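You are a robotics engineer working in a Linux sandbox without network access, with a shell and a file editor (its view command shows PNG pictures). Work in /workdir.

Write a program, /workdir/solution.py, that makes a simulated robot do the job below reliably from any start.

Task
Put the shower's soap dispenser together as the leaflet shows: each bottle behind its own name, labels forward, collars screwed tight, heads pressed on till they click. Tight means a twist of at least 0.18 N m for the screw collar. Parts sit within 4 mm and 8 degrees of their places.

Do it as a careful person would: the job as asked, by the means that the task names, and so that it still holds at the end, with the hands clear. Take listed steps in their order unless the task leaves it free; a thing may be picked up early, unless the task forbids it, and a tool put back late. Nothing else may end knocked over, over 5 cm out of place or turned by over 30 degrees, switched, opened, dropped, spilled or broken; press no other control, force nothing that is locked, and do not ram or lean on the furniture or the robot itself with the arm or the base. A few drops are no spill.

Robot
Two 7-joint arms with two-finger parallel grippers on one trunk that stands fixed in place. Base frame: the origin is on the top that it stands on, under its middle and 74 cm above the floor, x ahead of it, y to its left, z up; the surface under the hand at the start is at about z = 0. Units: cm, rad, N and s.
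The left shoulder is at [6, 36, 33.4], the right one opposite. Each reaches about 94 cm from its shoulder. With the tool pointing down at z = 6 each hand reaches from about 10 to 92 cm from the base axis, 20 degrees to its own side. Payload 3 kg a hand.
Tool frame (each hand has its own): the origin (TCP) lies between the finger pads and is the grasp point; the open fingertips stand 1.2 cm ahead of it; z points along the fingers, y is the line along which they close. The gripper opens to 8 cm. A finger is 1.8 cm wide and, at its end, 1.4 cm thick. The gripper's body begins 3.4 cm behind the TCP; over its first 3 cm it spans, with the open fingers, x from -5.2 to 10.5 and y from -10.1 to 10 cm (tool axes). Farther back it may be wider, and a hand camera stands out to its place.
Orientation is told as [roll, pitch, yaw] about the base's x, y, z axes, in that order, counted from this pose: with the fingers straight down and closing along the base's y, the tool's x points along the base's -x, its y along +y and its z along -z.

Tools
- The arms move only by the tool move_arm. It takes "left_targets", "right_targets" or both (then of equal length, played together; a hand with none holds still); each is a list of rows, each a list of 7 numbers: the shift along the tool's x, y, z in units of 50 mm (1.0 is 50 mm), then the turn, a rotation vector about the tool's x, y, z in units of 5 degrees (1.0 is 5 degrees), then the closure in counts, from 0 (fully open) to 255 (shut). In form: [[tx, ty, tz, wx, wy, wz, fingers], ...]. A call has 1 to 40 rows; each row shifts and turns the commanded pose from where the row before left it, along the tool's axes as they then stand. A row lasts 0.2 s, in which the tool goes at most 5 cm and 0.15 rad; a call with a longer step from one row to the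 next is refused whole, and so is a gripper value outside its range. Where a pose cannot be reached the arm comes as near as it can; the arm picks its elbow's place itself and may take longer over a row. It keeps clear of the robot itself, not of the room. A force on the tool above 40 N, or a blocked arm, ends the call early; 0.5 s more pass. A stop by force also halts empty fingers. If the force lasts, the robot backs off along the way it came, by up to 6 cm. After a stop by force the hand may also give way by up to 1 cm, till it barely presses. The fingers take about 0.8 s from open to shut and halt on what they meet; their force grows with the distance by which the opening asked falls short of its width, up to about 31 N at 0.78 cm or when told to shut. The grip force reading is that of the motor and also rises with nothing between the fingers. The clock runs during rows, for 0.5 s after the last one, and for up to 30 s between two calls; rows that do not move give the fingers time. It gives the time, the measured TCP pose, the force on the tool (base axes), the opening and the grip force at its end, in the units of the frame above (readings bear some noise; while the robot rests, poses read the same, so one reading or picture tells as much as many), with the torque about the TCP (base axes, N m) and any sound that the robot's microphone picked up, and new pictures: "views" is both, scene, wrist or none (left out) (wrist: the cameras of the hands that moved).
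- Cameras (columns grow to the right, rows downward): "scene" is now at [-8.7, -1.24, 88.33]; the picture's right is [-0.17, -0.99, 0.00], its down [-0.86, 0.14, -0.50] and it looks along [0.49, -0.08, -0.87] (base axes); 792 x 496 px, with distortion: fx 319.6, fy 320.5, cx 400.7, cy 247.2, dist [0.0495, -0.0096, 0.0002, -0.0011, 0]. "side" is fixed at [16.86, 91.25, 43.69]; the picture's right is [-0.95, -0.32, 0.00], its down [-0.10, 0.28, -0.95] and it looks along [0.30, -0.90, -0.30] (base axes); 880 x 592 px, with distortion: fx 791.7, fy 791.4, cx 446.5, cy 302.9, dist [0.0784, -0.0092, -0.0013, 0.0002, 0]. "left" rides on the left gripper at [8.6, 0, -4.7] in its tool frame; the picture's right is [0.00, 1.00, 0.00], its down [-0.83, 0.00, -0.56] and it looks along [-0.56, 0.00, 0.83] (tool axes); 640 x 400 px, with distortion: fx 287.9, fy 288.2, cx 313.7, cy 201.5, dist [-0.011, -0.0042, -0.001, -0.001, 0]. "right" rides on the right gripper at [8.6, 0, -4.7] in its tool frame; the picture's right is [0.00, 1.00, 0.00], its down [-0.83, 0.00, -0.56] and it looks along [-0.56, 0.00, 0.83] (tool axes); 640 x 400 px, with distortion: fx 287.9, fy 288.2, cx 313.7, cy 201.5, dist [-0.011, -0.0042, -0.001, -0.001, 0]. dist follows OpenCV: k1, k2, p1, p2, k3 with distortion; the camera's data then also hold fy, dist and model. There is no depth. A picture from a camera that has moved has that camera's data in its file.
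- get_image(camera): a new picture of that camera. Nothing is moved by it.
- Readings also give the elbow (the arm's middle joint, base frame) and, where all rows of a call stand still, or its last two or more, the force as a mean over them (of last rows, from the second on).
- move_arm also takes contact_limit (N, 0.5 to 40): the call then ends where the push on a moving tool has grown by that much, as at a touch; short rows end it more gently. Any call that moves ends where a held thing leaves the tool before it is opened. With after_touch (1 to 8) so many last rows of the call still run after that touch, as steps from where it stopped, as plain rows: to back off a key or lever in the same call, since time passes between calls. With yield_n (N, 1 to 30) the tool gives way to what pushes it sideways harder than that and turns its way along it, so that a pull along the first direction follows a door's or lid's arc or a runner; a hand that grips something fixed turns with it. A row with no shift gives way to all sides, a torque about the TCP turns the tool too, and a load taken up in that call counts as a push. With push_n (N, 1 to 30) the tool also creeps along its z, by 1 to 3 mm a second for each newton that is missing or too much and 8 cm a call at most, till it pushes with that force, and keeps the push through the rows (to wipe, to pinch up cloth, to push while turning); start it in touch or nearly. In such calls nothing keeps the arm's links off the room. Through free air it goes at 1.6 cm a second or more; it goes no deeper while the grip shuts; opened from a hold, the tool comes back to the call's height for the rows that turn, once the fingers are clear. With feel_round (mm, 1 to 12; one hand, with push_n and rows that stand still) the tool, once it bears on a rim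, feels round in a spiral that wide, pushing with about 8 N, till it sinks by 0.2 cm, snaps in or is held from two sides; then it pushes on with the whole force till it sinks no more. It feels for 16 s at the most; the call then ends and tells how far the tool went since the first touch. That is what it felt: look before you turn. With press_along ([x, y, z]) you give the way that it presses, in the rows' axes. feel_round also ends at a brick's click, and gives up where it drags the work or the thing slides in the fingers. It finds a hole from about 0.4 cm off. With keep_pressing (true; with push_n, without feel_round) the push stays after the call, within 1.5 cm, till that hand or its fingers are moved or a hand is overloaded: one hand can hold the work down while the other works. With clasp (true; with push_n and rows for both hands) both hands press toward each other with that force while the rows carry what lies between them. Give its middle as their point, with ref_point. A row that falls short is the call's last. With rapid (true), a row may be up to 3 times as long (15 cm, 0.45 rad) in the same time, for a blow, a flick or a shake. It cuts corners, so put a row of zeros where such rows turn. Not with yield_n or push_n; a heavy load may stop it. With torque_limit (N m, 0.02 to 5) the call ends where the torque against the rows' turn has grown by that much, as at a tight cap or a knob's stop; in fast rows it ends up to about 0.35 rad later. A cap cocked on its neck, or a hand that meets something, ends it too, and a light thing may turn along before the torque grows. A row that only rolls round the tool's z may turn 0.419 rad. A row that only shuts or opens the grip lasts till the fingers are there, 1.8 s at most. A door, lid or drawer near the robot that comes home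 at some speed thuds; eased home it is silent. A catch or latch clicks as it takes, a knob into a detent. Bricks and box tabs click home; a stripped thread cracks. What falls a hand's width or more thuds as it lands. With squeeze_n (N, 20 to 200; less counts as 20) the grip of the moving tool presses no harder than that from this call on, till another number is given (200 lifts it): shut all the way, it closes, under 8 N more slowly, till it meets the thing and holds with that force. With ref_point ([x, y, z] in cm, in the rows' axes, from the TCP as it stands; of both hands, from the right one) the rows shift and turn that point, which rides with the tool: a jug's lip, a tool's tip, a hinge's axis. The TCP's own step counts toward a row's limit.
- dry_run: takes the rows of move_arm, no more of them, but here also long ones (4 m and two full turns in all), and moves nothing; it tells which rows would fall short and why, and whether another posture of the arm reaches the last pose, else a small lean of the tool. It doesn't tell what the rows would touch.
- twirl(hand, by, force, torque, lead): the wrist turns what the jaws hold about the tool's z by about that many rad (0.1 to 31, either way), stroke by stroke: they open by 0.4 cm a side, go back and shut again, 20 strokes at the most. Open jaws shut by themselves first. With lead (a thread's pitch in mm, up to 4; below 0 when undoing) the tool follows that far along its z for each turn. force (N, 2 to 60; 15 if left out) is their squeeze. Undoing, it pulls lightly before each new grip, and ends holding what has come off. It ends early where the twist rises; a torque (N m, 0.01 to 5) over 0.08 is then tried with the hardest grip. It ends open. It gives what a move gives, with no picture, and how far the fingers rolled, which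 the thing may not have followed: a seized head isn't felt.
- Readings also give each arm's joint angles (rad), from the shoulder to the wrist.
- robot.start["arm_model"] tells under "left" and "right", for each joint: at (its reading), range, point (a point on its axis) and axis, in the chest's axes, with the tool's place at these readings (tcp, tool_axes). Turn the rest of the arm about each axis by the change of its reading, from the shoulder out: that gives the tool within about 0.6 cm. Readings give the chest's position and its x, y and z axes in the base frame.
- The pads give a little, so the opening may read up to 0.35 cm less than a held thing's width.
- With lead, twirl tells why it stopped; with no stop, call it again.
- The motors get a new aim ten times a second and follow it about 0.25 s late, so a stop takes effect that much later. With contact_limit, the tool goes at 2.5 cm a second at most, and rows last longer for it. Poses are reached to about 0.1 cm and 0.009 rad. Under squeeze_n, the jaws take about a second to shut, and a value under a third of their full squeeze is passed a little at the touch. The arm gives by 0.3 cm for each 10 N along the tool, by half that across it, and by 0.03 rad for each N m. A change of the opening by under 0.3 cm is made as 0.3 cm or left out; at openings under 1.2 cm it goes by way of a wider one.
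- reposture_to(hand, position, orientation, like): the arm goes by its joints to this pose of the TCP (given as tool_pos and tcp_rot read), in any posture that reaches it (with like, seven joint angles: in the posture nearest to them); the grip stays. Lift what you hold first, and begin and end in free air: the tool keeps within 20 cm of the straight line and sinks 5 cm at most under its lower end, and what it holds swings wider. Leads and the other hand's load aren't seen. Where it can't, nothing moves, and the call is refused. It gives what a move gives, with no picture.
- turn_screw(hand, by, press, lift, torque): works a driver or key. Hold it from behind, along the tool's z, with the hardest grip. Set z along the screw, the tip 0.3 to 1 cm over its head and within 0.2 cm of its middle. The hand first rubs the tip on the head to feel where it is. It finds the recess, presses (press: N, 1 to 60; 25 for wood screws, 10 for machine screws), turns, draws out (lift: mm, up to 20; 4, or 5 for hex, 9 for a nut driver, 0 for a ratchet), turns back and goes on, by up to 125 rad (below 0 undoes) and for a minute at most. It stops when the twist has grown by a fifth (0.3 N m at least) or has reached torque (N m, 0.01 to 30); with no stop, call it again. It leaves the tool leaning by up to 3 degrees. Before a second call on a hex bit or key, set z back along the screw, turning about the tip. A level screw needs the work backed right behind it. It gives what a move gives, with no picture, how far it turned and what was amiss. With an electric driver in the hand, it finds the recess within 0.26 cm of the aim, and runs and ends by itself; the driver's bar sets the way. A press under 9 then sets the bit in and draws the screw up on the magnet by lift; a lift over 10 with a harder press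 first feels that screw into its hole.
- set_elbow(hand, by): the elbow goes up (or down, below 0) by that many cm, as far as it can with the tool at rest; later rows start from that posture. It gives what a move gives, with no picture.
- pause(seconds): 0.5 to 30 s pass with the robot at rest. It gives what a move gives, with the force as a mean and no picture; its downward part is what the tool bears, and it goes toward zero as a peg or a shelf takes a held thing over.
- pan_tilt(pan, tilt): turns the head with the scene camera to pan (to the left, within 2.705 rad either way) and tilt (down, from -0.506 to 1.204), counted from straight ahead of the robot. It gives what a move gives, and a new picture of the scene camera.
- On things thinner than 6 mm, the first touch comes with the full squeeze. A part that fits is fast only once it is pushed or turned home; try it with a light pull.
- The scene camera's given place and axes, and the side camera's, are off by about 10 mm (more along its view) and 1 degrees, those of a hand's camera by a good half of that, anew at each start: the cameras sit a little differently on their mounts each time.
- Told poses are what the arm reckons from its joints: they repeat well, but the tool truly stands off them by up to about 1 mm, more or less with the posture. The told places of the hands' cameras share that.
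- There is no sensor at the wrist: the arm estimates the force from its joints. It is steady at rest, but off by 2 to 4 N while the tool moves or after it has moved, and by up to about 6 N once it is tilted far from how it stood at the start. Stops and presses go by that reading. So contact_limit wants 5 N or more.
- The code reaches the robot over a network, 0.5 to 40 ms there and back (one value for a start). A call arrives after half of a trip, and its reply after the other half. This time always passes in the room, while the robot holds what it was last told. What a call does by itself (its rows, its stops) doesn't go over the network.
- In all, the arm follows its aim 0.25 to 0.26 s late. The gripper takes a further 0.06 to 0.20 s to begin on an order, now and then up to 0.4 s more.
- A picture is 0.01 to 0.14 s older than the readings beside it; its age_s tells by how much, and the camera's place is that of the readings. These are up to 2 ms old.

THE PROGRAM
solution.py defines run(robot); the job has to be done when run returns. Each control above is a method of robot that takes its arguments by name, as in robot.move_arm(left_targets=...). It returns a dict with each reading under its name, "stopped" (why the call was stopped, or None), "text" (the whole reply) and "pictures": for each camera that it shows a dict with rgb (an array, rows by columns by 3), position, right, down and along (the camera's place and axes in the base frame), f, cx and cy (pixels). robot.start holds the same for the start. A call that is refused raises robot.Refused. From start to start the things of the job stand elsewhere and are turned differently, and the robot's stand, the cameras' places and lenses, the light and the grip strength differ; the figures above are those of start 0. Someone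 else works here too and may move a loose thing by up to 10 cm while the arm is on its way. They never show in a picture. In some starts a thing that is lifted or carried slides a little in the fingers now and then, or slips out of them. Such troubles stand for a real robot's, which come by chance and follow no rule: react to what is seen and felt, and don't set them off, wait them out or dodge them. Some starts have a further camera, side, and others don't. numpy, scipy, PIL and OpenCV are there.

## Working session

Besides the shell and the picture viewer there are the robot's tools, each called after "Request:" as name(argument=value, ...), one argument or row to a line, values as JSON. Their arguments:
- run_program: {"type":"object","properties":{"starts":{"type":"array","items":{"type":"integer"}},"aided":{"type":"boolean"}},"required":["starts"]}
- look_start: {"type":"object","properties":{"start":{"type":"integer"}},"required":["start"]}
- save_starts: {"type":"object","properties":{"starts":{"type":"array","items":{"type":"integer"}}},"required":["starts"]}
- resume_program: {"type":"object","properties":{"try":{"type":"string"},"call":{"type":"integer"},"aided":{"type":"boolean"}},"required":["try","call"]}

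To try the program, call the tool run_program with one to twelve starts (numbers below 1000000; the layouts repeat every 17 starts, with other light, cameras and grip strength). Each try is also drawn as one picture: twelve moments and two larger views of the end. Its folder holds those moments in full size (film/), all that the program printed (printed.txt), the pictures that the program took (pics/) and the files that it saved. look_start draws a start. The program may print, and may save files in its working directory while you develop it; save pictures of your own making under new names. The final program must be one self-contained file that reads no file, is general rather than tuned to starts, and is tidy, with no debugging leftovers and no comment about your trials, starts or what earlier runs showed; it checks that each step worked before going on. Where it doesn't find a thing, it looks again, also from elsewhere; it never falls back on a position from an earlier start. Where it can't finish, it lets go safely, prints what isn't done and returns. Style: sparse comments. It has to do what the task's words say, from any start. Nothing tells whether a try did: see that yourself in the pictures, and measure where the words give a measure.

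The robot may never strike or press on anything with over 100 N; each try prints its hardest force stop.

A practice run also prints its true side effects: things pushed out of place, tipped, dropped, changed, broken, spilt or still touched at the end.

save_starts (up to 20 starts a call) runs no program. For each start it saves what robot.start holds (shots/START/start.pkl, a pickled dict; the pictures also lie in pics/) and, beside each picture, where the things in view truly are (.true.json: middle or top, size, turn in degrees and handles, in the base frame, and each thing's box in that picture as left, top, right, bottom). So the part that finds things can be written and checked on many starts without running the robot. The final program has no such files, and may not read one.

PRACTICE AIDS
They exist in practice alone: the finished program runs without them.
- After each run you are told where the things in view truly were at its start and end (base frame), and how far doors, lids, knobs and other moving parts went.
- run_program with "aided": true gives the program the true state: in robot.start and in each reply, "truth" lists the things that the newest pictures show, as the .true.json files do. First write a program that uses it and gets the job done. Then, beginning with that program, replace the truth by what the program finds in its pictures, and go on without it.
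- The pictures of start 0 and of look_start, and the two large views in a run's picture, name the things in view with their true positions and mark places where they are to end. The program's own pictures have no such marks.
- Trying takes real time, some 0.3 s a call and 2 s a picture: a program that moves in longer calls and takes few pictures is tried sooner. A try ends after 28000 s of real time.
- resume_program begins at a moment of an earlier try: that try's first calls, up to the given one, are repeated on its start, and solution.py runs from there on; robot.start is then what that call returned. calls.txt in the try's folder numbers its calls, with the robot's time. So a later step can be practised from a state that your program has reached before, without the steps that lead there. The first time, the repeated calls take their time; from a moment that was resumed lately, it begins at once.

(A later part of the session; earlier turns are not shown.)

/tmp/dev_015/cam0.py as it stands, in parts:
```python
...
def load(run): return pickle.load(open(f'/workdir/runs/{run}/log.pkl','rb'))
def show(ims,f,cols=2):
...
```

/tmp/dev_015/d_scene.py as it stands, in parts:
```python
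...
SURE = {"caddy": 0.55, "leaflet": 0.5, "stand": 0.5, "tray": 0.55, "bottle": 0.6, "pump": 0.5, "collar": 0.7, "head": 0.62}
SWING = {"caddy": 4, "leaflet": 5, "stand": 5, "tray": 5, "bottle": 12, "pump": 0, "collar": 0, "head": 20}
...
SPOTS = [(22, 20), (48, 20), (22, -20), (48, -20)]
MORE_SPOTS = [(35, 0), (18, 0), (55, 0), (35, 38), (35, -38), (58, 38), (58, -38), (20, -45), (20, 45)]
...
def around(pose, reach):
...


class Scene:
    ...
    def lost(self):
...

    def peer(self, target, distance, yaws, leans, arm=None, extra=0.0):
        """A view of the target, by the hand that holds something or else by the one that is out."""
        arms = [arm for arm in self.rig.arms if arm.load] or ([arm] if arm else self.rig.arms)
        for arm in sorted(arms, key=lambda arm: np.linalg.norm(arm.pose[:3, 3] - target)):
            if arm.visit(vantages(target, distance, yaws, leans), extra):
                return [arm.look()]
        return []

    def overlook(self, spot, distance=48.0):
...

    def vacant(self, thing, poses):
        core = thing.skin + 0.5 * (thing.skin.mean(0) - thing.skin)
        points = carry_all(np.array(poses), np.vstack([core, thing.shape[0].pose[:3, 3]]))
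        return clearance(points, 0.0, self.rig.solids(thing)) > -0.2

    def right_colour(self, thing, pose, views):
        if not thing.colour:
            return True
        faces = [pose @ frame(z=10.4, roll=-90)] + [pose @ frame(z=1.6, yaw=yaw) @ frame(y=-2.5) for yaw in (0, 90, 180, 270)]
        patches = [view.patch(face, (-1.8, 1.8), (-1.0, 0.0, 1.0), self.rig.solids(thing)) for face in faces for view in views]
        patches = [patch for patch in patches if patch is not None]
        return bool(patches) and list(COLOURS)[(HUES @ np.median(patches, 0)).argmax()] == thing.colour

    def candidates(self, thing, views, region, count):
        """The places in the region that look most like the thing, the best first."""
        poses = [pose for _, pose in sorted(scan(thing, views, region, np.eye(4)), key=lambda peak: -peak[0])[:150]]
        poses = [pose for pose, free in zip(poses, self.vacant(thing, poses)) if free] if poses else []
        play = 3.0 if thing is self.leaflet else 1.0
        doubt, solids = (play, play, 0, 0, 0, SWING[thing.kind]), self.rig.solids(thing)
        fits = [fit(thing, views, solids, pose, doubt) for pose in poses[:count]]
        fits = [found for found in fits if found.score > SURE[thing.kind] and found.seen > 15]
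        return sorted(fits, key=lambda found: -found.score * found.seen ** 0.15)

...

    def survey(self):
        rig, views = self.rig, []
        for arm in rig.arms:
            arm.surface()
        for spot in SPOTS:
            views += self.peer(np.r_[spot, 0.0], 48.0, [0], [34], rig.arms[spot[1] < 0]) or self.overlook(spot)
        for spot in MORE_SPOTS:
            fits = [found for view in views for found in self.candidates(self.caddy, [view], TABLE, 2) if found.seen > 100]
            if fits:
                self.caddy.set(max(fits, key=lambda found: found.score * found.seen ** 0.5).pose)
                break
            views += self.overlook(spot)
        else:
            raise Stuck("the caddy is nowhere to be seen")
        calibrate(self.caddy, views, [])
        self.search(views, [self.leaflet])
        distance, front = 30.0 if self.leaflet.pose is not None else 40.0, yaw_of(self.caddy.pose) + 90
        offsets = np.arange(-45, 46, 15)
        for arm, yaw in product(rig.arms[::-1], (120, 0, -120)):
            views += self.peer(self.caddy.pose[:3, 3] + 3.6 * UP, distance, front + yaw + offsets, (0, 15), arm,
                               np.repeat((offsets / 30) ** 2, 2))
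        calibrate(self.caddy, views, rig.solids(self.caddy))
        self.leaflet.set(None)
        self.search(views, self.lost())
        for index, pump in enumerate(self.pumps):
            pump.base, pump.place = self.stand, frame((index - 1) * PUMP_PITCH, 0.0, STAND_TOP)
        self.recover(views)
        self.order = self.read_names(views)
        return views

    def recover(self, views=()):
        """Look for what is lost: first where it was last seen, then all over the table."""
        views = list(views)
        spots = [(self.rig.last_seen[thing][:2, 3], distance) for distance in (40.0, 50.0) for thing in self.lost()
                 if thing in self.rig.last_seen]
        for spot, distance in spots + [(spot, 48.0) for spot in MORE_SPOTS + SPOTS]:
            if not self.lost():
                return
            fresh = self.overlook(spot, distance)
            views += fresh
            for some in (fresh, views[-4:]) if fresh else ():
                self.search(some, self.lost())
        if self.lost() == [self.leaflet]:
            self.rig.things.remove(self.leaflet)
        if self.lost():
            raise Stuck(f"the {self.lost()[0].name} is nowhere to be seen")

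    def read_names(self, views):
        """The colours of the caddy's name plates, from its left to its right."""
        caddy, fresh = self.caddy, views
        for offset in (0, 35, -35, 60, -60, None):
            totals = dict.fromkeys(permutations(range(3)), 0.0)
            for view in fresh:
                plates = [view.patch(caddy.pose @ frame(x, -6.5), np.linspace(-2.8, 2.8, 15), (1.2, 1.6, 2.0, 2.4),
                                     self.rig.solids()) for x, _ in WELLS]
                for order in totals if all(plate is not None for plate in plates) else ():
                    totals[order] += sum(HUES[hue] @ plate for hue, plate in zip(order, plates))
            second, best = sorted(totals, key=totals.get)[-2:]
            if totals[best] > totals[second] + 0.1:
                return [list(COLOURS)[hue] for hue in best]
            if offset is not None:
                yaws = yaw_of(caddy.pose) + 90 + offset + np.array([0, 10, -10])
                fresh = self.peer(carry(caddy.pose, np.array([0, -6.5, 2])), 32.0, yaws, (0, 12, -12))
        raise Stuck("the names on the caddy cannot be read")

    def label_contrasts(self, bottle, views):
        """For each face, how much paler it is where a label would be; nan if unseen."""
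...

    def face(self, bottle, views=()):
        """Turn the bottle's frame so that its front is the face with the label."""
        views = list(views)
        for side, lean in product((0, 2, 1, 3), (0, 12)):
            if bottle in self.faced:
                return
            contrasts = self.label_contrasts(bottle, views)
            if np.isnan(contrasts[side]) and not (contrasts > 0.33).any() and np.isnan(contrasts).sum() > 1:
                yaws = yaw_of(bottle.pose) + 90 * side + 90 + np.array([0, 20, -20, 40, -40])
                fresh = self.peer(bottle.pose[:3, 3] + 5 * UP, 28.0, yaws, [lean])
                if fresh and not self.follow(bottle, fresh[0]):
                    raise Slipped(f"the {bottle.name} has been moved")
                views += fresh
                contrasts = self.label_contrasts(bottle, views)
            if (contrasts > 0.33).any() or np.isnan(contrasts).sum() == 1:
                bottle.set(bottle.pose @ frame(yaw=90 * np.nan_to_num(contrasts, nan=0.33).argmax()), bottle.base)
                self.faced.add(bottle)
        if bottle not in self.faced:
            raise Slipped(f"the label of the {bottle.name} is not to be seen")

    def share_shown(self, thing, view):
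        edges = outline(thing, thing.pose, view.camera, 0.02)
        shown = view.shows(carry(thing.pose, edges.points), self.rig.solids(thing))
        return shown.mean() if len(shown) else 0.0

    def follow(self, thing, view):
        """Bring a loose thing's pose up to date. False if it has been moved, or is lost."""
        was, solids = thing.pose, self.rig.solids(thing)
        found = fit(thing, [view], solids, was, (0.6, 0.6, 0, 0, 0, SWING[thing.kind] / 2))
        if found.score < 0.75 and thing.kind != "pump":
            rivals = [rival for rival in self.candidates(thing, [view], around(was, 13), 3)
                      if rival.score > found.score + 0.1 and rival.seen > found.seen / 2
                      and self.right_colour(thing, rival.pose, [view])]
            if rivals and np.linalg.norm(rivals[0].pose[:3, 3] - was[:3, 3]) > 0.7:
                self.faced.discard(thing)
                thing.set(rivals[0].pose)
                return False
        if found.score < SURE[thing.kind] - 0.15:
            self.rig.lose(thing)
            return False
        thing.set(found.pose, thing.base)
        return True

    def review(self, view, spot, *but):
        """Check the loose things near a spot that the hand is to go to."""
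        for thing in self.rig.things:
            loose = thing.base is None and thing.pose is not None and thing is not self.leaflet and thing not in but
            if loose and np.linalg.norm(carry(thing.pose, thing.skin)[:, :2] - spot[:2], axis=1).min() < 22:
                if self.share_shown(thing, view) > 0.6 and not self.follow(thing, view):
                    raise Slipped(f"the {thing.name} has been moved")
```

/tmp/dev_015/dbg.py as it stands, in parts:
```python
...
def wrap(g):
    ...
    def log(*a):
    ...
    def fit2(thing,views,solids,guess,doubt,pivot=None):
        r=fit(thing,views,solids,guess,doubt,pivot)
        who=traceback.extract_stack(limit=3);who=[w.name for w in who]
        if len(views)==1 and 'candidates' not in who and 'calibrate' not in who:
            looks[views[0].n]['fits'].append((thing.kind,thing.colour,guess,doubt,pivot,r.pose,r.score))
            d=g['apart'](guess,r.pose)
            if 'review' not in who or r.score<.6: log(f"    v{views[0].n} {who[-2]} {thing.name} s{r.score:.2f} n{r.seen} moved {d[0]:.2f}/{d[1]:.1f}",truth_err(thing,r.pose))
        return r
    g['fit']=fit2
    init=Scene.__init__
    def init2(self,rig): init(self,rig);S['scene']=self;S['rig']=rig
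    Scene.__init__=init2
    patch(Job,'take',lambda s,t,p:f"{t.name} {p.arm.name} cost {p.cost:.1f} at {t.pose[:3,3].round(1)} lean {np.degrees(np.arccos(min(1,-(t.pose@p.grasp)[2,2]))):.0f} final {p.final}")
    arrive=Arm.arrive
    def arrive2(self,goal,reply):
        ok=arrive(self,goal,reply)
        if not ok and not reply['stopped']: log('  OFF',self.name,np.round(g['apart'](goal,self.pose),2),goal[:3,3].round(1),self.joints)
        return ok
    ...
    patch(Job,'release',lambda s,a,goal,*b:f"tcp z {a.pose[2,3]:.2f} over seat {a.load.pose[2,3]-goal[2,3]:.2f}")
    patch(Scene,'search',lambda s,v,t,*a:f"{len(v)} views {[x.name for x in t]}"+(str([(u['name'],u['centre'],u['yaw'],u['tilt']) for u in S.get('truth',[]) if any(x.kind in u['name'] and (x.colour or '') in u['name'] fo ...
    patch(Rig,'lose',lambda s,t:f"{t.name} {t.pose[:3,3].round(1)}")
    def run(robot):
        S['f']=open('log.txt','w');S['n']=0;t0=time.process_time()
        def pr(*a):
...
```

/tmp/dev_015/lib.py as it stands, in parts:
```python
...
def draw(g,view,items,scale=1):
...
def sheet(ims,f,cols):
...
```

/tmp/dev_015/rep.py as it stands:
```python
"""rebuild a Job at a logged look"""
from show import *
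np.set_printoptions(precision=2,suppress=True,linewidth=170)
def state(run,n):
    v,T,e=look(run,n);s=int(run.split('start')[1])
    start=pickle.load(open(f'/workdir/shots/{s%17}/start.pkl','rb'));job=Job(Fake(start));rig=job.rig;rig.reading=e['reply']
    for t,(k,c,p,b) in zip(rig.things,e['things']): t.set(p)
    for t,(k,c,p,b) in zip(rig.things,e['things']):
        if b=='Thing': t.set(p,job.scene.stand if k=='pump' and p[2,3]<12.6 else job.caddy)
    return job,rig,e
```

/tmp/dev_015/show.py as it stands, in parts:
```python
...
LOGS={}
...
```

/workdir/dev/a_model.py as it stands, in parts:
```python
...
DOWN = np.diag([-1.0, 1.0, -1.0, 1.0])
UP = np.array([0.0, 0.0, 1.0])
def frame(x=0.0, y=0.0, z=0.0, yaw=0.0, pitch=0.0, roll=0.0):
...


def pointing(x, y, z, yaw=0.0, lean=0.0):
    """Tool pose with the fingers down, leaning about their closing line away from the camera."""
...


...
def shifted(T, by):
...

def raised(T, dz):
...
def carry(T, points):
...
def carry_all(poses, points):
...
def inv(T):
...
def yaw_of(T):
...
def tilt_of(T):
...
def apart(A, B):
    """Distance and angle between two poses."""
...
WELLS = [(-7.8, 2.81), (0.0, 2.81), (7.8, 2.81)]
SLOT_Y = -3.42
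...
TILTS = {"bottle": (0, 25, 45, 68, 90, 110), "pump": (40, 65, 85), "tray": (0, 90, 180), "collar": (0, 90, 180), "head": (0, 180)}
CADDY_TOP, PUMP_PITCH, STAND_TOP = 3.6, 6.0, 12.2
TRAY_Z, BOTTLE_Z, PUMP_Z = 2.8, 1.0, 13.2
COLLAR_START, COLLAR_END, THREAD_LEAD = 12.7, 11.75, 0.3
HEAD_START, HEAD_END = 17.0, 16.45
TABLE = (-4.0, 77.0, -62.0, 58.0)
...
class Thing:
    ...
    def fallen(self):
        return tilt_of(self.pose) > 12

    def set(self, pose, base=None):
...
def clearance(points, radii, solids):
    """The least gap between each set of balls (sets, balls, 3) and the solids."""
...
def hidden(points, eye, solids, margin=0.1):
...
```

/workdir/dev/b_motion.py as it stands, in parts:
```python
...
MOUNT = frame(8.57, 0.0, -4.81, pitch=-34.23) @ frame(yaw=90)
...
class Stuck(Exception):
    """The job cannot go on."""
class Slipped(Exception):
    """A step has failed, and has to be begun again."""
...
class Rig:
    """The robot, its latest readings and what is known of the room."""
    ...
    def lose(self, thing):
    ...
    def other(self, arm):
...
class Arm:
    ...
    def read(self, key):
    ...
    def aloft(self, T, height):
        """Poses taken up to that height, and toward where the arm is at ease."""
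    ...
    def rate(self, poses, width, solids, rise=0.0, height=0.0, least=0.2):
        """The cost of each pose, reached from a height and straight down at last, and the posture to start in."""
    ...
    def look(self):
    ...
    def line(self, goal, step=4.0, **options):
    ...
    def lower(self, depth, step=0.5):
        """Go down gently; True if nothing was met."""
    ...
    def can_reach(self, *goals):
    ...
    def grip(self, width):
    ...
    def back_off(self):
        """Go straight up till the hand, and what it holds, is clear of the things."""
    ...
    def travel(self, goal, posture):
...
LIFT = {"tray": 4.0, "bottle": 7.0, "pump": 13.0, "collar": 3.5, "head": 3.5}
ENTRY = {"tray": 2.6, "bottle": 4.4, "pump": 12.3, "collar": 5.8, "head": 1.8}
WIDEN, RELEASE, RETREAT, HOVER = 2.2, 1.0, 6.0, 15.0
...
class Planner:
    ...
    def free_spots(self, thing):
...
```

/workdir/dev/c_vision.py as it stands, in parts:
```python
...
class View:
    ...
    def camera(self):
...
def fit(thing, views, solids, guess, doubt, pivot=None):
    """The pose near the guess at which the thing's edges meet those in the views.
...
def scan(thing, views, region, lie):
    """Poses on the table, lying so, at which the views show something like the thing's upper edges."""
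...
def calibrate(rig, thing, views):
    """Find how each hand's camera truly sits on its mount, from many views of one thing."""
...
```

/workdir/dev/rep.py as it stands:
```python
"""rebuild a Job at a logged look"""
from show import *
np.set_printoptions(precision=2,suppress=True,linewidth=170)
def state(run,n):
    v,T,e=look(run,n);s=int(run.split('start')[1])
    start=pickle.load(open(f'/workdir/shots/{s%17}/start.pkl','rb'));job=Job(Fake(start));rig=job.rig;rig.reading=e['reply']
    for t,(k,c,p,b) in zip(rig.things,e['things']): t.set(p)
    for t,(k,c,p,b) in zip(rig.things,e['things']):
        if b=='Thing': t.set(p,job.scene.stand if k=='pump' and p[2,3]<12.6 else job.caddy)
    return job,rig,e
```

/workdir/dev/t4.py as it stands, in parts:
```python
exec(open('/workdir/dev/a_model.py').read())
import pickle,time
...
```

```bash
cd /workdir/dev; python - <<'E'
def sub(f,a,b):
    s=open(f).read();assert s.count(a)==1,(f,a,s.count(a));open(f,'w').write(s.replace(a,b))
def between(f,a,b,new):
    s=open(f).read();i=s.index(a);j=s.index(b,i) if b else len(s);open(f,'w').write(s[:i]+new+s[j:])
f='d_scene.py'
sub(f,'''                return [arm.look()]
''','''                if not arm.load and arm.closure:
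                    arm.grip(8.0)
                return [arm.look()]
''')
between(f,'    def vacant(','    def right_colour','''    def vacant(self, thing, poses):
        """Which of these poses nothing else takes up. A bottle is unmistakable, and may have pushed small things aside."""
        core = thing.skin + 0.5 * (thing.skin.mean(0) - thing.skin)
        points = carry_all(np.array(poses), np.vstack([core, thing.shape[0].pose[:3, 3]]))
        but = [other for other in self.rig.things if other.base is thing or thing.colour and other.kind in LIFT]
        return clearance(points, 0.0, self.rig.solids(thing, *but)) > -0.2

''')
between(f,'    def candidates(','    def survey','''    def place(self, thing, views, guess, play):
        swing = SWING[thing.kind] or 10 * (tilt_of(guess) > 12)
        return fit(thing, views, self.rig.solids(thing), guess, (play, play, 0, 0, 0, swing * min(play, 1)))

    def candidates(self, thing, views, region, count, fallen=False):
        """The places in the region that look most like the thing, the best first."""
        lies = thing.lies() if fallen else [np.eye(4)]
        lies += [raised(lie, CADDY_TOP) for lie in lies if fallen and round(tilt_of(lie)) in (0, 85, 90)]
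        peaks = sorted((peak for lie in lies for peak in scan(thing, views, region, lie)), key=lambda peak: -peak[0])
        poses = [pose for _, pose in peaks[:150 * len(lies)]]
        poses = [pose for pose, free in zip(poses, self.vacant(thing, poses)) if free] if poses else []
        fits = [self.place(thing, views, pose, 3.0 if thing is self.leaflet else 1.0)
                for pose in poses[:count] + thing.haunts * fallen]
        for found in sorted(fits, key=lambda found: -found.score)[:4 * fallen]:
            free = fit(thing, views, self.rig.solids(thing), found.pose, (0.7, 0.7, 1.5, 12, 12, 8))
            fits.append(free._replace(score=free.score - 0.06))
        fits = [found for found in fits if found.score > SURE[thing.kind] and found.seen > 15]
        return sorted(fits, key=lambda found: -found.score * found.seen ** 0.15)

    def search(self, views, things, fallen=False):
        """Give a pose to each of these lost things that the views show."""
        for name in dict.fromkeys(thing.name for thing in things if fallen or thing.kind != "pump"):
            like = [thing for thing in things if thing.name == name]
            region = around(views[-1].camera, 34) if fallen else TABLE
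            for found in self.candidates(like[0], views, region, 4 + 2 * len(like) + 6 * fallen, fallen):
                if like and self.vacant(like[0], [found.pose])[0] and self.right_colour(like[0], found.pose, views):
                    self.faced.discard(like[0])
                    like.pop(0).set(found.pose)

''')
sub(f,'calibrate(self.caddy, views, [])','calibrate(rig, self.caddy, views)')
sub(f,'calibrate(self.caddy, views, rig.solids(self.caddy))','calibrate(rig, self.caddy, views)')
between(f,'    def recover(','    def read_names','''    def recover(self, views=()):
        """Look for what is lost: first where it was last seen, then all over the table."""
        views, last_seen = list(views), self.rig.last_seen
        spots = [(last_seen[thing][:2, 3] + aside, 38.0) for thing in self.lost() if thing in last_seen
                 for aside in ((0, 0), (-7, 10), (-7, -10), (10, 0))]
        for spot, distance in spots + [(spot, 48.0) for spot in MORE_SPOTS + SPOTS]:
            if not self.lost():
                return
            fresh = self.overlook(spot, distance) or self.overlook(spot, distance + 12)
            views += fresh
            for some in (fresh, views[-4:]) if fresh else ():
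                self.search(some, [thing for thing in self.lost() if thing not in last_seen])
            if fresh and len(views) > 1:
                self.search(views[-3:], [thing for thing in self.lost() if thing in last_seen], fallen=True)
                if spots and not self.lost():
                    self.review(fresh[0], spot)
        if self.lost() == [self.leaflet]:
            self.rig.things.remove(self.leaflet)
        if self.lost():
            raise Stuck(f"the {self.lost()[0].name} is nowhere to be seen")

''')
between(f,'    def face(','    def share_shown','''    def face(self, bottle, views=()):
        """Turn a standing bottle's frame so that its front is the face with the label; False if that is not seen."""
        views = list(views)
        for steep, side in product((False, True), (0, 2, 1, 3)):
            if bottle in self.faced or bottle.fallen:
                break
            contrasts = self.label_contrasts(bottle, views)
            if np.isnan(contrasts[side]) and not (contrasts > 0.33).any() and np.isnan(contrasts).sum() > 1:
                turned = bottle.pose @ frame(yaw=90 * side)
                yaws = yaw_of(turned) + 90 + np.array([0, 20, -20, 40, -40])
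                fresh = (self.overlook(carry(turned, np.array([0, -14.0, 0]))[:2], 36.0) if steep
                         else self.peer(bottle.pose[:3, 3] + 5 * UP, 28.0, yaws, (0, 12)))
                for view in fresh:
                    self.confirm(bottle, view)
                views += fresh
                contrasts = self.label_contrasts(bottle, views)
            if (contrasts > 0.33).any() or np.isnan(contrasts).sum() == 1:
                bottle.set(bottle.pose @ frame(yaw=90 * np.nan_to_num(contrasts, nan=0.33).argmax()), bottle.base)
                self.faced.add(bottle)
        return bottle in self.faced

''')
between(f,'    def follow(',None,'''    def follow(self, thing, view):
        """Bring a loose thing's pose up to date. False if it has been moved, or is lost."""
        was, found = thing.pose, self.place(thing, [view], thing.pose, 0.6)
        if found.score < 0.75 and thing.kind != "pump" and not thing.fallen:
            rivals = [rival for rival in self.candidates(thing, [view], around(was, 13), 3)
                      if rival.score > max(found.score + 0.1, 0.7) and rival.seen > found.seen / 2
                      and self.right_colour(thing, rival.pose, [view])]
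            if rivals and np.linalg.norm(rivals[0].pose[:3, 3] - was[:3, 3]) > 0.7:
                self.faced.discard(thing)
                thing.set(rivals[0].pose)
                return False
        if found.score < SURE[thing.kind] - 0.15:
            self.rig.lose(thing)
            return False
        thing.set(found.pose, thing.base)
        return True

    def confirm(self, thing, view, share=0.25):
        if self.share_shown(thing, view) > share and not self.follow(thing, view):
            raise Slipped(f"the {thing.name} is not where it was")

    def review(self, view, spot, *but):
        """Check the loose things near a spot; True if they all are where they were."""
        loose = [thing for thing in self.rig.things if thing.base is None and thing not in (self.leaflet, *self.lost(), *but)]
        near = [thing for thing in loose if np.linalg.norm(carry(thing.pose, thing.skin)[:, :2] - spot[:2], axis=1).min() < 22]
        return all([self.follow(thing, view) for thing in near if self.share_shown(thing, view) > 0.6])
''')
E
cat > e_job.py <<'E'


# ---------------------------------------------------------------- the job

# How far a thing may turn in the fingers, and the turns in which it fits its seat.
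SPIN = {"tray": 0.7, "bottle": 0.7, "pump": 0, "collar": 0, "head": 6}
ANY_TURN = range(0, 360, 15)
FITS = {"tray": (0, 180), "bottle": (0,), "head": (0,), "pump": ANY_TURN, "collar": ANY_TURN}
PROBES = [frame(yaw=yaw)[:2, 0] * radius for radius in (0.15, 0.3) for yaw in (None, 0, 180, 60, 240, 120, 300)
          if yaw is not None]
PROBES = [np.zeros(2), *PROBES[:6], np.zeros(2), *PROBES[6:]]
# From close above, a thing on the table reads this much too far from the camera.
NEARER = 0.11
TRIES = 4


def level(tool):
    """The level frame at the tool whose y is the fingers' closing line and whose x points to the camera."""
    return frame(*tool[:3, 3], yaw_of(tool @ frame(yaw=90)) + 90)


class Job:
    def __init__(self, robot):
        self.rig = Rig(robot)
        self.scene, self.planner = Scene(self.rig), Planner(self.rig)
        self.caddy, self.taken_as, self.task = self.scene.caddy, None, "finding the things"

    def persist(self, step, *arguments):
        """Begin a step anew till it has worked."""
        for _ in range(3 * TRIES):
            try:
                self.scene.recover()
                return step(*arguments)
            except Slipped as trouble:
                print(trouble)
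                for arm in self.rig.arms:
                    arm.back_off()
        raise Stuck("it fails again and again")

    def take(self, thing, plan):
        arm, scene, lift, fallen = plan.arm, self.scene, LIFT[thing.kind], thing.fallen

        def tool(height):
            return raised(thing.pose @ plan.grasp, height)

        arm.setbacks.append(tool(0.0))
        arm.travel(arm.aloft(tool(lift), HOVER), plan.posture)
        if not arm.can_reach(tool(lift), tool(0.0)):
            raise Slipped(f"the {arm.name} hand does not reach the {thing.name} that way")
        view = arm.look()
        if not scene.review(view, thing.pose[:3, 3], thing):
            raise Slipped(f"something near the {thing.name} has been moved")
        scene.confirm(thing, view)
        arm.grip(plan.width + WIDEN)
        there = arm.line(tool(lift), 3.0) and arm.line(tool(3.0), 3.0)
        if there:
            scene.confirm(thing, arm.look())
        if not (there and arm.line(tool(2.6), 1.0) and arm.lower(arm.pose[2, 3] - tool(0.0)[2, 3])):
            raise Slipped(f"the {arm.name} hand met something on its way to the {thing.name}")
        arm.grip(0.0)
        if abs(arm.width - plan.width + 0.1) > 0.35:
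            arm.grip(plan.width + WIDEN)
            raise Slipped(f"the {arm.name} hand missed the {thing.name}")
        x, y = level(arm.pose)[:3, :2].T
        thing.set(shifted(thing.pose, NEARER * x + (arm.pose - tool(0.0))[:3, 3] @ y * y), arm)
        arm.load, arm.load_width, self.taken_as = thing, arm.width, thing.place
        arm.setbacks.pop()
        arm.rise(lift, 1.5)
        if fallen:
            arm.rise(np.ptp(thing.skin[:, 2]) / 2, 1.5)
            self.see_hold(arm, arm.look(), swung=True)

    def see_hold(self, arm, view, swung=False):
        """Find how the thing sits in the fingers: as it was taken, unless it has clearly slid or swung."""
        thing, solids, pivot, spin = arm.load, self.rig.solids(arm.load), level(arm.pose), SPIN[arm.load.kind]

        def slid(angle):
            guess = pivot @ frame(pitch=angle) @ inv(pivot) @ arm.pose @ self.taken_as
            return fit(thing, [view], solids, guess, (0.7, 0.2, 1.0, 0.4, 6, spin), pivot)

        firm = fit(thing, [view], solids, arm.pose @ self.taken_as, (0.04, 0.3, 0.04, 0.4, 0.5, spin), pivot)
        rivals = [slid(0)]
        if swung or max(firm.score, rivals[0].score) < 0.55:
            rivals += [rival for rival in map(slid, np.r_[-84:0:12, 12:85:12]) if rival.score > 0.65]
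        rivals = [rival for rival in rivals if rival.score * (rival.seen / max(firm.seen, 1)) ** 0.3 > firm.score + 0.07
                  and rival.score > firm.score + 0.04]
        found = max(rivals, key=lambda rival: rival.score * rival.seen ** 0.3, default=firm)
        if found.score > 0.3:
            thing.set(found.pose, arm)
            if rivals:
                self.taken_as = thing.place

    def see_part(self, part, view):
        """Find where a part on the caddy stands within its play."""
        found = fit(part, [view], self.rig.solids(part), part.pose, (0.25, 0.25, 0, 0, 0, 0))
        if found.score > 0.45 and found.seen > 10:
            part.set(found.pose, self.caddy)

    def bring(self, arm, seat, base, under):
        """Bring the held thing over its seat, and say where that is as the hand's camera sees it."""
        thing, entry = arm.load, ENTRY[arm.load.kind]
        rise, turns = max(entry, RETREAT), FITS[thing.kind] if base else ANY_TURN
        spins = np.array([frame(yaw=yaw) for yaw in turns])
        goal = base.pose @ seat if base else seat
        tools, solids = goal @ spins @ inv(thing.place), self.rig.solids(thing)
        costs, postures = arm.rate(tools, arm.load_width + RELEASE, solids, rise, HOVER, least=0.1)
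        skin = carry(goal, thing.skin)[::3]
        costs += [3 * hidden(skin, (top @ MOUNT)[:3, 3], solids).mean() ** 2 for top in raised(tools, entry)]
        best = (costs + 0.12 * np.abs(postures - arm.joints).sum(1) + 9 * ~np.isin(turns, FITS[thing.kind])).argmin()
        if not np.isfinite(costs[best]):
            raise Slipped(f"the {arm.name} hand cannot bring the {thing.name} to its place")
        arm.setbacks.append(tools[best])
        arm.travel(arm.aloft(raised(tools[best], rise), HOVER), postures[best])
        for height in (rise, entry, entry):
            view = arm.look()
            self.see_hold(arm, view)
            if not self.scene.review(view, goal[:3, 3], self.caddy):
                raise Slipped(f"something near the place of the {thing.name} has been moved")
            if base:
                self.scene.confirm(base, view, 0.15)
                goal = base.pose @ seat
            if under:
                self.see_part(under, view)
                goal = shifted(goal, (under.pose - goal)[:3, 3] * [1, 1, 0])
            if not arm.line(raised(goal @ spins[best], height) @ inv(thing.place), 2.0):
                raise Slipped(f"the {thing.name} met something over its place")
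        return goal @ spins[best]

    def seat(self, arm, goal, slack):
        """Lower the held thing; where it rests on a rim, lift it a little and try beside. The pose at which it went in."""
        thing, highest = arm.load, 0.0
        for aside in PROBES:
            there = shifted(goal, level(arm.pose)[:3, :2] @ aside)
            height = thing.pose[2, 3] - goal[2, 3]
            if aside.any() or highest:
                arm.line(raised(there, height) @ inv(thing.place), 1.0)
            if height < 1.8 or arm.lower(height - 1.2):
                arm.lower(thing.pose[2, 3] - goal[2, 3] + slack / 2, 0.2)
            self.see_hold(arm, arm.look())
            height, ends = thing.pose[2, 3] - goal[2, 3], (carry(thing.pose, thing.skin) - carry(goal, thing.skin))[:, 2]
            if height < np.clip(highest - 0.12, slack, max(slack, 0.25)) and np.abs(ends).max() < slack + 0.25:
                return there
            highest = max(highest, height)
            arm.rise(0.8, 1.0)
        raise Slipped(f"the {thing.name} does not go into its place")

    def press(self, arm, goal):
        """Push a head down on its pump till it clicks."""
        rest = arm.read("contact_force")[2]
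        for _ in range(8):
            clicked = "snap" in str(arm.push(0.25).get("heard"))
            if clicked or arm.read("contact_force")[2] - rest > 29 or arm.load.pose[2, 3] < goal[2, 3] - 0.15:
                break
        arm.push(-0.4)
        if not clicked:
            raise Slipped("a head does not click")

    def put(self, arm, seat, base=None, under=None):
        """True if the held thing is at its seat and let go, False if it is still held."""
        thing = arm.load
        for _ in range(TRIES):
            try:
                self.scene.recover()
                goal = self.bring(arm, seat, base, under)
                if base and thing.kind == "head":
                    self.seat(arm, raised(goal, HEAD_START - HEAD_END), 0.12)
                    self.press(arm, goal)
                else:
                    goal = self.seat(arm, goal, 0.25 if base else 0.7)
                arm.setbacks.pop()
                self.release(arm, goal, base)
                return True
            except Slipped as trouble:
                if not arm.load:
                    raise
                print(trouble)
                arm.back_off()
        return False

    def release(self, arm, goal, base):
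        thing, arm.load = arm.load, None
        thing.set(goal, base)
        arm.grip(arm.load_width + RELEASE)
        arm.rise(RETREAT)

    def set_down(self, arm, stop=None):
        """Stand the held thing on a free spot, or a pump in a free hole of its stand."""
        thing, stand = arm.load, self.scene.stand
        if thing.kind == "pump":
            taken = [pump.place[0, 3] for pump in self.scene.pumps if pump.base is stand]
            places = [(hole, stand) for hole in HOLES if all(abs(hole[0, 3] - x) > 2 for x in taken)]
        else:
            places = [(stop, None)] * (stop is not None) + [(frame(*spot), None) for spot in self.planner.free_spots(thing)]
        if not any(self.put(arm, *place) for place in places):
            raise Stuck(f"the {thing.name} cannot be put down")
        self.scene.confirm(thing, arm.look())

    def inspect(self, arm, part):
        """How a part that has been let go is seen to sit."""
        view, solids, spin = arm.look(), self.rig.solids(part), SPIN[part.kind] * 2
        held = fit(part, [view], solids, part.pose, (0.2, 0.2, 0.05, 0.5, 0.5, spin))
        free = fit(part, [view], solids, part.pose, (0.5, 0.5, 1.0, 4, 4, spin))
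        return free if free.score > held.score + 0.15 else held

    def mount(self, things, seat, under):
        """Put one of these like things at its seat on the caddy, and give it back."""
        thing = None
        while not (thing and thing.base is self.caddy):
            loose = [thing for thing in things if thing.base is not self.caddy]
            loose = [thing for thing in loose if apart(thing.pose, self.caddy.pose @ seat)[0] < 2] or loose
            known = not things[0].colour or self.scene.face(things[0])
            thing, plan = self.planner.plan(loose, self.caddy.pose @ seat if known else None)
            arm, thing.haunts = plan.arm, [thing.pose, self.caddy.pose @ seat]
            self.take(thing, plan)
            if plan.stop is not None or not self.put(arm, seat, self.caddy, under):
                self.set_down(arm, plan.stop)
                raise Slipped(f"the {thing.name} has been put down, to be taken anew")
        found = self.inspect(arm, thing)
        if thing.kind == "head":
            self.straighten(arm, thing, found)
        elif found.score < 0.25 or apart(found.pose, thing.pose)[0] > 0.6 or tilt_of(found.pose) > 7:
            thing.set(found.pose) if found.score > 0.45 else self.rig.lose(thing)
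            raise Slipped(f"the {thing.name} does not sit in its place")
        return thing

    def straighten(self, arm, head, found):
        """Turn a head that sits askew, with the hand that has just let go of it."""
        askew = yaw_of(inv(head.pose) @ found.pose)
        if found.score > 0.5 and abs(askew) > 4.5 and arm.lower(RETREAT):
            arm.grip(0.0)
            arm.line(head.pose @ frame(yaw=-askew) @ inv(head.pose) @ arm.pose, torque_limit=0.2)
            arm.grip(arm.load_width + RELEASE)
            arm.rise(RETREAT)
            self.inspect(arm, head)

    def grip_collar(self, collar):
        """Set a hand round a collar, along its axis, with room for the wrist to turn."""
        tools, plans = np.array([pointing(*collar.pose[:2, 3], COLLAR_START + 2.3, yaw) for yaw in ANY_TURN]), []
        for arm in self.rig.arms:
            costs, postures = arm.rate(tools, 4.6, self.rig.solids(collar), RETREAT, HOVER, least=0.1)
            costs = costs + 0.3 * np.abs(postures[:, 6] + 0.8) + 0.1 * np.abs(postures - arm.joints).sum(1)
            plans.append((costs.min(), arm, tools[costs.argmin()], postures[costs.argmin()]))
        cost, arm, tool, posture = min(plans, key=lambda plan: plan[0])
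        if not np.isfinite(cost):
            raise Stuck("no hand reaches the collar from above")
        arm.setbacks.append(tool)
        arm.travel(raised(tool, RETREAT), posture)
        arm.grip(4.6)
        for _ in range(2):
            view = arm.look()
            self.scene.confirm(self.caddy, view, 0.15)
            self.see_part(collar, view)
            tool = shifted(tool, (collar.pose - tool)[:3, 3] * [1, 1, 0])
            there = arm.line(raised(tool, 3.5), 2.0)
        if not (there and arm.lower(arm.pose[2, 3] - tool[2, 3])):
            raise Slipped(f"the {arm.name} hand met something on its way to the collar")
        arm.setbacks.pop()
        return arm

    def twirl(self, arm, by, **options):
        reply = self.rig.call("twirl", hand=arm.name, by=by, lead=10 * THREAD_LEAD * np.sign(by), force=20, **options)
        arm.closure = int(255 * (1 - arm.width / 8))
        return abs(reply["fingers rolled"]), "twist" in str(reply["stopped"])

    def screw(self, collar):
        arm, rolled = self.grip_collar(collar), 0.0
        for by, torque in [(21.0, 0.25)] + 4 * [(3.0, 0.25)] + 4 * [(3.0, 0.21)]:
            if arm.pose[2, 3] < COLLAR_END + 2.3:
                arm.rise(COLLAR_END + 2.4 - arm.pose[2, 3])
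            more, tight = self.twirl(arm, by, torque=torque)
            rolled += more
            if tight:
                break
        collar.set(raised(collar.pose, COLLAR_END - collar.pose[2, 3]), self.caddy)
        arm.rise(RETREAT)
        down = self.inspect(arm, collar).pose[2, 3] < COLLAR_END + 0.45
        if tight and not down and rolled < 15 and arm.lower(RETREAT):
            self.twirl(arm, -rolled - 2)
            arm.grip(4.6)
            collar.set(raised(collar.pose, COLLAR_START - COLLAR_END), self.caddy)
        if not (tight and (down or rolled > 15)):
            raise Slipped("a collar is not down and tight")

    def fit_on(self, things, x, y, z, under=None):
        self.task = f"putting the {things[0].name} in its place, and what comes after it"
        return self.persist(self.mount, things, frame(x, y, z), under)

    def run(self):
        scene = self.scene
        views = scene.survey()
        self.persist(lambda: [scene.face(bottle, views) for bottle in scene.bottles.values()])
        self.fit_on([scene.tray], 0.0, SLOT_Y, TRAY_Z)
        bottles = [self.fit_on([scene.bottles[colour]], *well, BOTTLE_Z) for colour, well in zip(scene.order, WELLS)]
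        pumps = [self.fit_on(scene.pumps, *well, PUMP_Z, bottle) for well, bottle in zip(WELLS, bottles)]
        for well, bottle in zip(WELLS, bottles):
            collar = self.fit_on(scene.collars, *well, COLLAR_START, bottle)
            self.task = "screwing the collars tight, and what comes after it"
            self.persist(self.screw, collar)
        for well, pump in zip(WELLS, pumps):
            self.fit_on(scene.heads, *well, HEAD_END, pump)

    def leave(self):
        """Let go of what is still held, and take the hands away."""
        for arm in self.rig.arms:
            for step in (self.set_down, self.lay_down, Arm.back_off, Arm.park):
                try:
                    if arm.load or step in (Arm.back_off, Arm.park):
                        step(arm)
                except (Stuck, Slipped, self.rig.robot.Refused) as trouble:
                    print(trouble)

    def lay_down(self, arm):
        arm.lower(carry(arm.load.pose, arm.load.skin)[:, 2].min() + 1.0)
        self.release(arm, arm.load.pose, None)


def run(robot):
    job = Job(robot)
    try:
        job.run()
    except (Stuck, Slipped, robot.Refused) as trouble:
        print(f"Not done: {job.task}; {trouble}")
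    job.leave()
E
python - <<'E'
import re
def sub(f,a,b):
    s=open(f).read();assert s.count(a)==1,(f,a,s.count(a));open(f,'w').write(s.replace(a,b))
sub('/workdir/dev/a_model.py','CADDY_TOP, PUMP_PITCH, STAND_TOP = 3.6, 6.0, 12.2\n','CADDY_TOP, HOLES = 3.6, [frame(x, 0.0, 12.2) for x in (-6.0, 0.0, 6.0)]\n')
sub('/workdir/dev/d_scene.py','''        for index, pump in enumerate(self.pumps):
            pump.base, pump.place = self.stand, frame((index - 1) * PUMP_PITCH, 0.0, STAND_TOP)
''','''        for pump, hole in zip(self.pumps, HOLES):
            pump.base, pump.place = self.stand, hole
''')
sub('/workdir/dev/e_job.py','''PROBES = [frame(yaw=yaw)[:2, 0] * radius for radius in (0.15, 0.3) for yaw in (None, 0, 180, 60, 240, 120, 300)
          if yaw is not None]
PROBES = [np.zeros(2), *PROBES[:6], np.zeros(2), *PROBES[6:]]
''','''RING = np.array([np.zeros(2)] + [frame(yaw=yaw)[:2, 0] for yaw in (0, 180, 60, 240, 120, 300)])
PROBES = np.vstack([0.15 * RING, 0.3 * RING])
''')
sub('/workdir/dev/e_job.py','''        thing = None
        while not (thing and thing.base is self.caddy):
            loose = [thing for thing in things if thing.base is not self.caddy]
            loose = [thing for thing in loose if apart(thing.pose, self.caddy.pose @ seat)[0] < 2] or loose
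            known = not things[0].colour or self.scene.face(things[0])
            thing, plan = self.planner.plan(loose, self.caddy.pose @ seat if known else None)
            arm, thing.haunts = plan.arm, [thing.pose, self.caddy.pose @ seat]
            self.take(thing, plan)
            if plan.stop is not None or not self.put(arm, seat, self.caddy, under):
                self.set_down(arm, plan.stop)
                raise Slipped(f"the {thing.name} has been put down, to be taken anew")
''','''        goal, loose = self.caddy.pose @ seat, [thing for thing in things if thing.base is not self.caddy]
        loose = [thing for thing in loose if apart(thing.pose, goal)[0] < 3] or loose
        known = not things[0].colour or self.scene.face(things[0])
        thing, plan = self.planner.plan(loose, goal if known else None)
        arm, thing.haunts = plan.arm, [thing.pose, goal]
        self.take(thing, plan)
        if plan.stop is not None or not self.put(arm, seat, self.caddy, under):
            self.set_down(arm, plan.stop)
            raise Slipped(f"the {thing.name} has been put down, to be taken anew")
''')
sub('/workdir/dev/dbg.py','''final {p.final}''','''final {p.stop is None}''')
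sub('/workdir/dev/dbg.py','''lambda s,v,t,*a:f"{len(v)}''','''lambda s,v,t,*a,**k:f"{len(v)}''')
sub('/workdir/dev/dbg.py','''traceback.extract_stack(limit=3)''','''traceback.extract_stack(limit=5)''')
sub('/workdir/dev/dbg.py','''            if 'review' not in who or r.score<.6: log(f"    v{views[0].n} {who[-2]}''','''            if 'review' not in who or r.score<.6: log(f"    v{views[0].n} {[w for w in who[:-1] if w not in('place','<listcomp>')][-1]}''')
sub('/workdir/dev/dbg.py','''    def run(robot):
''','''    lower=Arm.lower
    def lower2(self,depth,step=.5):
        z=self.pose[2,3];ok=lower(self,depth,step)
        if self.load and step<.3: log(f"  lowered {self.load.name} z {self.load.pose[2,3]:.2f} short {self.pose[2,3]-z+depth:.2f} F {self.read('contact_force')}")
        return ok
    Arm.lower=lower2
    push=Arm.push
    def push2(self,d):
        r=push(self,d);log(f"  push z {self.load.pose[2,3]:.2f} F {self.read('contact_force')}");return r
    Arm.push=push2
    search=Scene.search
    def search2(self,v,t,*a,**k):
        if not t: return
        search(self,v,t,*a,**k)
        for x in t:
            if k.get('fallen') and x.pose is not None: log('  FOUND',x.name,'centre',x.pivot(x.pose)[:3,3].round(1),'tilt',round(g['tilt_of'](x.pose)))
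    Scene.search=search2
    def run(robot):
''')
E
cd /workdir; ./mk.sh; cd dev; cat > t30.py <<'E'
"""offline: search for the fallen bottle in logged views"""
from rep import *
for run,colour,call in (('015_start2','green',73),('015_start11','blue',146),('015_start11','green',73),('015_start5','orange',115)):
    look(run,0);ns=[i for i,e in enumerate(LOGS[run]) if e['call']>call and [t for t in e['things'] if t[1]==colour][0][2] is None][:4]
    job,rig,e=state(run,ns[0]);sc=job.scene;b=sc.bottles[colour];vs=[look(run,n)[0] for n in ns]
    print(run,ns,[v.camera[:3,3].round() for v in vs],[(u['centre'],u['yaw'],u['tilt']) for u in e['reply']['truth'] if colour in u['name']])
    for k in range(min(2,len(vs)),len(vs)+1):
        b.set(None);t0=time.time();C=sc.candidates(b,vs[:k][-3:],around(vs[k-1].camera,34),12,True)
        print(k,round(time.time()-t0),[(round(c.score,2),c.seen,carry(c.pose,np.array([0,0,6.1])).round(1).tolist(),round(tilt_of(c.pose)),sc.right_colour(b,c.pose,vs[:k])) for c in C[:3]])
    if C and tilt_of(C[0].pose)>12:
        b.set(C[0].pose);t0=time.time()
        try: th,p=job.planner.plan([b],None);print('plan',p.cost,p.arm.name,'take lean',tilt_of(b.pose@p.grasp@DOWN),'put lean',tilt_of(p.stop@p.grasp@DOWN),p.stop[:3,3],p.grasp[:3,3],round(time.time()-t0))
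        except Stuck as x: print(x)
        sheet([draw(globals(),v,[(b,b.pose,rig.solids(b))]) for v in vs[:2]],f'/workdir/v/{colour}.png',2)
    del LOGS[run]
E
python t30.py; cd ../v; python -c "
import cv2,numpy as np;cv2.imwrite('a.png',np.vstack([cv2.imread('green.png'),cv2.imread('blue.png')]))"
```

```text
1473 solution.py
015_start2 [20, 21, 22, 23] [array([48., 10., 39.]), array([49.,  7., 49.]), array([34.,  1., 49.]), array([18.,  1., 49.])] [([46.3, 28.3, 2.5], -62.0, 90)]
2 3 [(np.float64(0.92), 110, [46.1, 28.5, 2.5], 90, True), (np.float64(0.91), 109, [46.1, 28.5, 2.3], 91, True), (np.float64(0.82), 118, [31.3, 11.9, 6.1], 0, False)]
3 4 [(np.float64(0.92), 110, [46.1, 28.5, 2.5], 90, True), (np.float64(0.91), 110, [46.1, 28.5, 2.3], 91, True), (np.float64(0.81), 140, [31.4, 11.9, 6.1], 0, False)]
4 3 [(np.float64(0.97), 52, [46.1, 28.4, 2.5], 90, True), (np.float64(0.93), 52, [46.1, 28.5, 2.4], 90, True), (np.float64(0.81), 75, [31.4, 11.9, 6.1], 0, False)]Traceback (most recent call last):
  File "/workdir/dev/t30.py", line 12, in <module>
    try: th,p=job.planner.plan([b],None);print('plan',p.cost,p.arm.name,'take lean',tilt_of(b.pose@p.grasp@DOWN),'put lean',tilt_of(p.stop@p.grasp@DOWN),p.stop[:3,3],p.grasp[:3,3],round(time.time()-t0))
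              ~~~~~~~~~~~~~~~~^^^^^^^^^^
  File "b_motion", line 367, in plan
  File "b_motion", line 314, in options
  File "b_motion", line 299, in grasps
TypeError: can't multiply sequence by non-int of type 'numpy.bool'
[ WARN:0@0.007] global loadsave.cpp:275 findDecoder imread_('green.png'): can't open/read file: check file path/integrity
[ WARN:0@0.007] global loadsave.cpp:275 findDecoder imread_('blue.png'): can't open/read file: check file path/integrity
Traceback (most recent call last):
  File "<string>", line 2, in <module>
    import cv2,numpy as np;cv2.imwrite('a.png',np.vstack([cv2.imread('green.png'),cv2.imread('blue.png')]))
                           ~~~~~~~~~~~^^^^^^^^^^^^^^^^^^^^^^^^^^^^^^^^^^^^^^^^^^^^^^^^^^^^^^^^^^^^^^^^^^^^^
cv2.error: OpenCV(4.12.0) :-1: error: (-5:Bad argument) in function 'imwrite'
> Overload resolution failed:
>  - img data type = object is not supported
>  - Expected Ptr<cv::UMat> for argument 'img'
```

```bash
cd /workdir/dev; sed -i 's/return tilt_of(self.pose) > 12/return bool(tilt_of(self.pose) > 12)/' a_model.py; python t30.py; cd ../v; python -c "
import cv2,numpy as np;cv2.imwrite('a.png',np.vstack([cv2.imread('green.png'),cv2.imread('blue.png')]))"; grep -rhi "rolled" /workdir/runs/00[3-8]*/printed.txt | head -3 | cut -c1-300
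```

```text
015_start2 [20, 21, 22, 23] [array([48., 10., 39.]), array([49.,  7., 49.]), array([34.,  1., 49.]), array([18.,  1., 49.])] [([46.3, 28.3, 2.5], -62.0, 90)]
2 3 [(np.float64(0.92), 110, [46.1, 28.5, 2.5], 90, True), (np.float64(0.91), 109, [46.1, 28.5, 2.3], 91, True), (np.float64(0.82), 118, [31.3, 11.9, 6.1], 0, False)]
3 4 [(np.float64(0.92), 110, [46.1, 28.5, 2.5], 90, True), (np.float64(0.91), 110, [46.1, 28.5, 2.3], 91, True), (np.float64(0.81), 140, [31.4, 11.9, 6.1], 0, False)]
4 3 [(np.float64(0.97), 52, [46.1, 28.4, 2.5], 90, True), (np.float64(0.93), 52, [46.1, 28.5, 2.4], 90, True), (np.float64(0.81), 75, [31.4, 11.9, 6.1], 0, False)]
no hand can take the green bottle to its place
015_start11 [36, 37, 38, 39] [array([61., -1., 40.]), array([63., -1., 49.]), array([47.,  0., 47.]), array([18., -0., 49.])] [([55.0, 1.0, 6.2], -58.0, 39)]
2 3 [(np.float64(0.88), 158, [54.9, 1.1, 5.7], 40, True), (np.float64(0.63), 165, [54.7, 0.9, 5.9], 45, True)]
3 4 [(np.float64(0.83), 253, [54.9, 1.0, 5.9], 39, True), (np.float64(0.64), 260, [54.7, 0.9, 5.9], 45, True)]
4 4 []
015_start11 [19] [array([55., 19., 40.])] [([44.6, 17.7, 6.1], -10.0, 0)]
1 2 [(np.float64(0.97), 81, [44.6, 17.7, 6.1], 0, True), (np.float64(0.92), 81, [44.6, 17.7, 6.0], 0, True), (np.float64(0.65), 62, [51.2, -1.3, 6.1], 0, False)]
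015_start5 [29] [array([17., -1., 39.])] [([22.5, 7.3, 6.1], -110.0, 0)]
1 2 [(np.float64(0.99), 82, [22.5, 7.4, 6.1], 0, True), (np.float64(0.93), 81, [22.5, 7.4, 6.1], 0, True)]
   >> None {'right_tool_pos': [43.53, 3.78, 14.64], 'right_tcp_rot': [0.0, -0.003, 0.433], 'right_contact_force': [1.0, -0.5, -0.3], 'right_torque': [0.17, 0.19, -0.04], 'right_width': 5.08, 'fingers rolled': 6.004, 'strokes': 3}
   >> None {'right_tool_pos': [43.52, 3.77, 14.34], 'right_tcp_rot': [-0.001, -0.004, 0.712], 'right_contact_force': [1.2, -0.2, -0.4], 'right_torque': [0.17, 0.27, -0.14], 'right_width': 5.08, 'fingers rolled': 6.004, 'strokes': 3}
   >> None {'right_tool_pos': [43.54, 3.74, 14.09], 'right_tcp_rot': [-0.01, 0.0, 0.996], 'right_contact_force': [-0.4, -1.3, 0.4], 'right_torque': [0.29, 0.04, 0.15], 'right_width': 5.08, 'fingers rolled': 6.004, 'strokes': 4}[ WARN:0@0.020] global loadsave.cpp:275 findDecoder imread_('blue.png'): can't open/read file: check file path/integrity
Traceback (most recent call last):
  File "<string>", line 2, in <module>
    import cv2,numpy as np;cv2.imwrite('a.png',np.vstack([cv2.imread('green.png'),cv2.imread('blue.png')]))
                                               ~~~~~~~~~^^^^^^^^^^^^^^^^^^^^^^^^^^^^^^^^^^^^^^^^^^^^^^^^^^
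ValueError: all the input arrays must have same number of dimensions, but the array at index 0 has 3 dimension(s) and the array at index 1 has 2 dimension(s)
```

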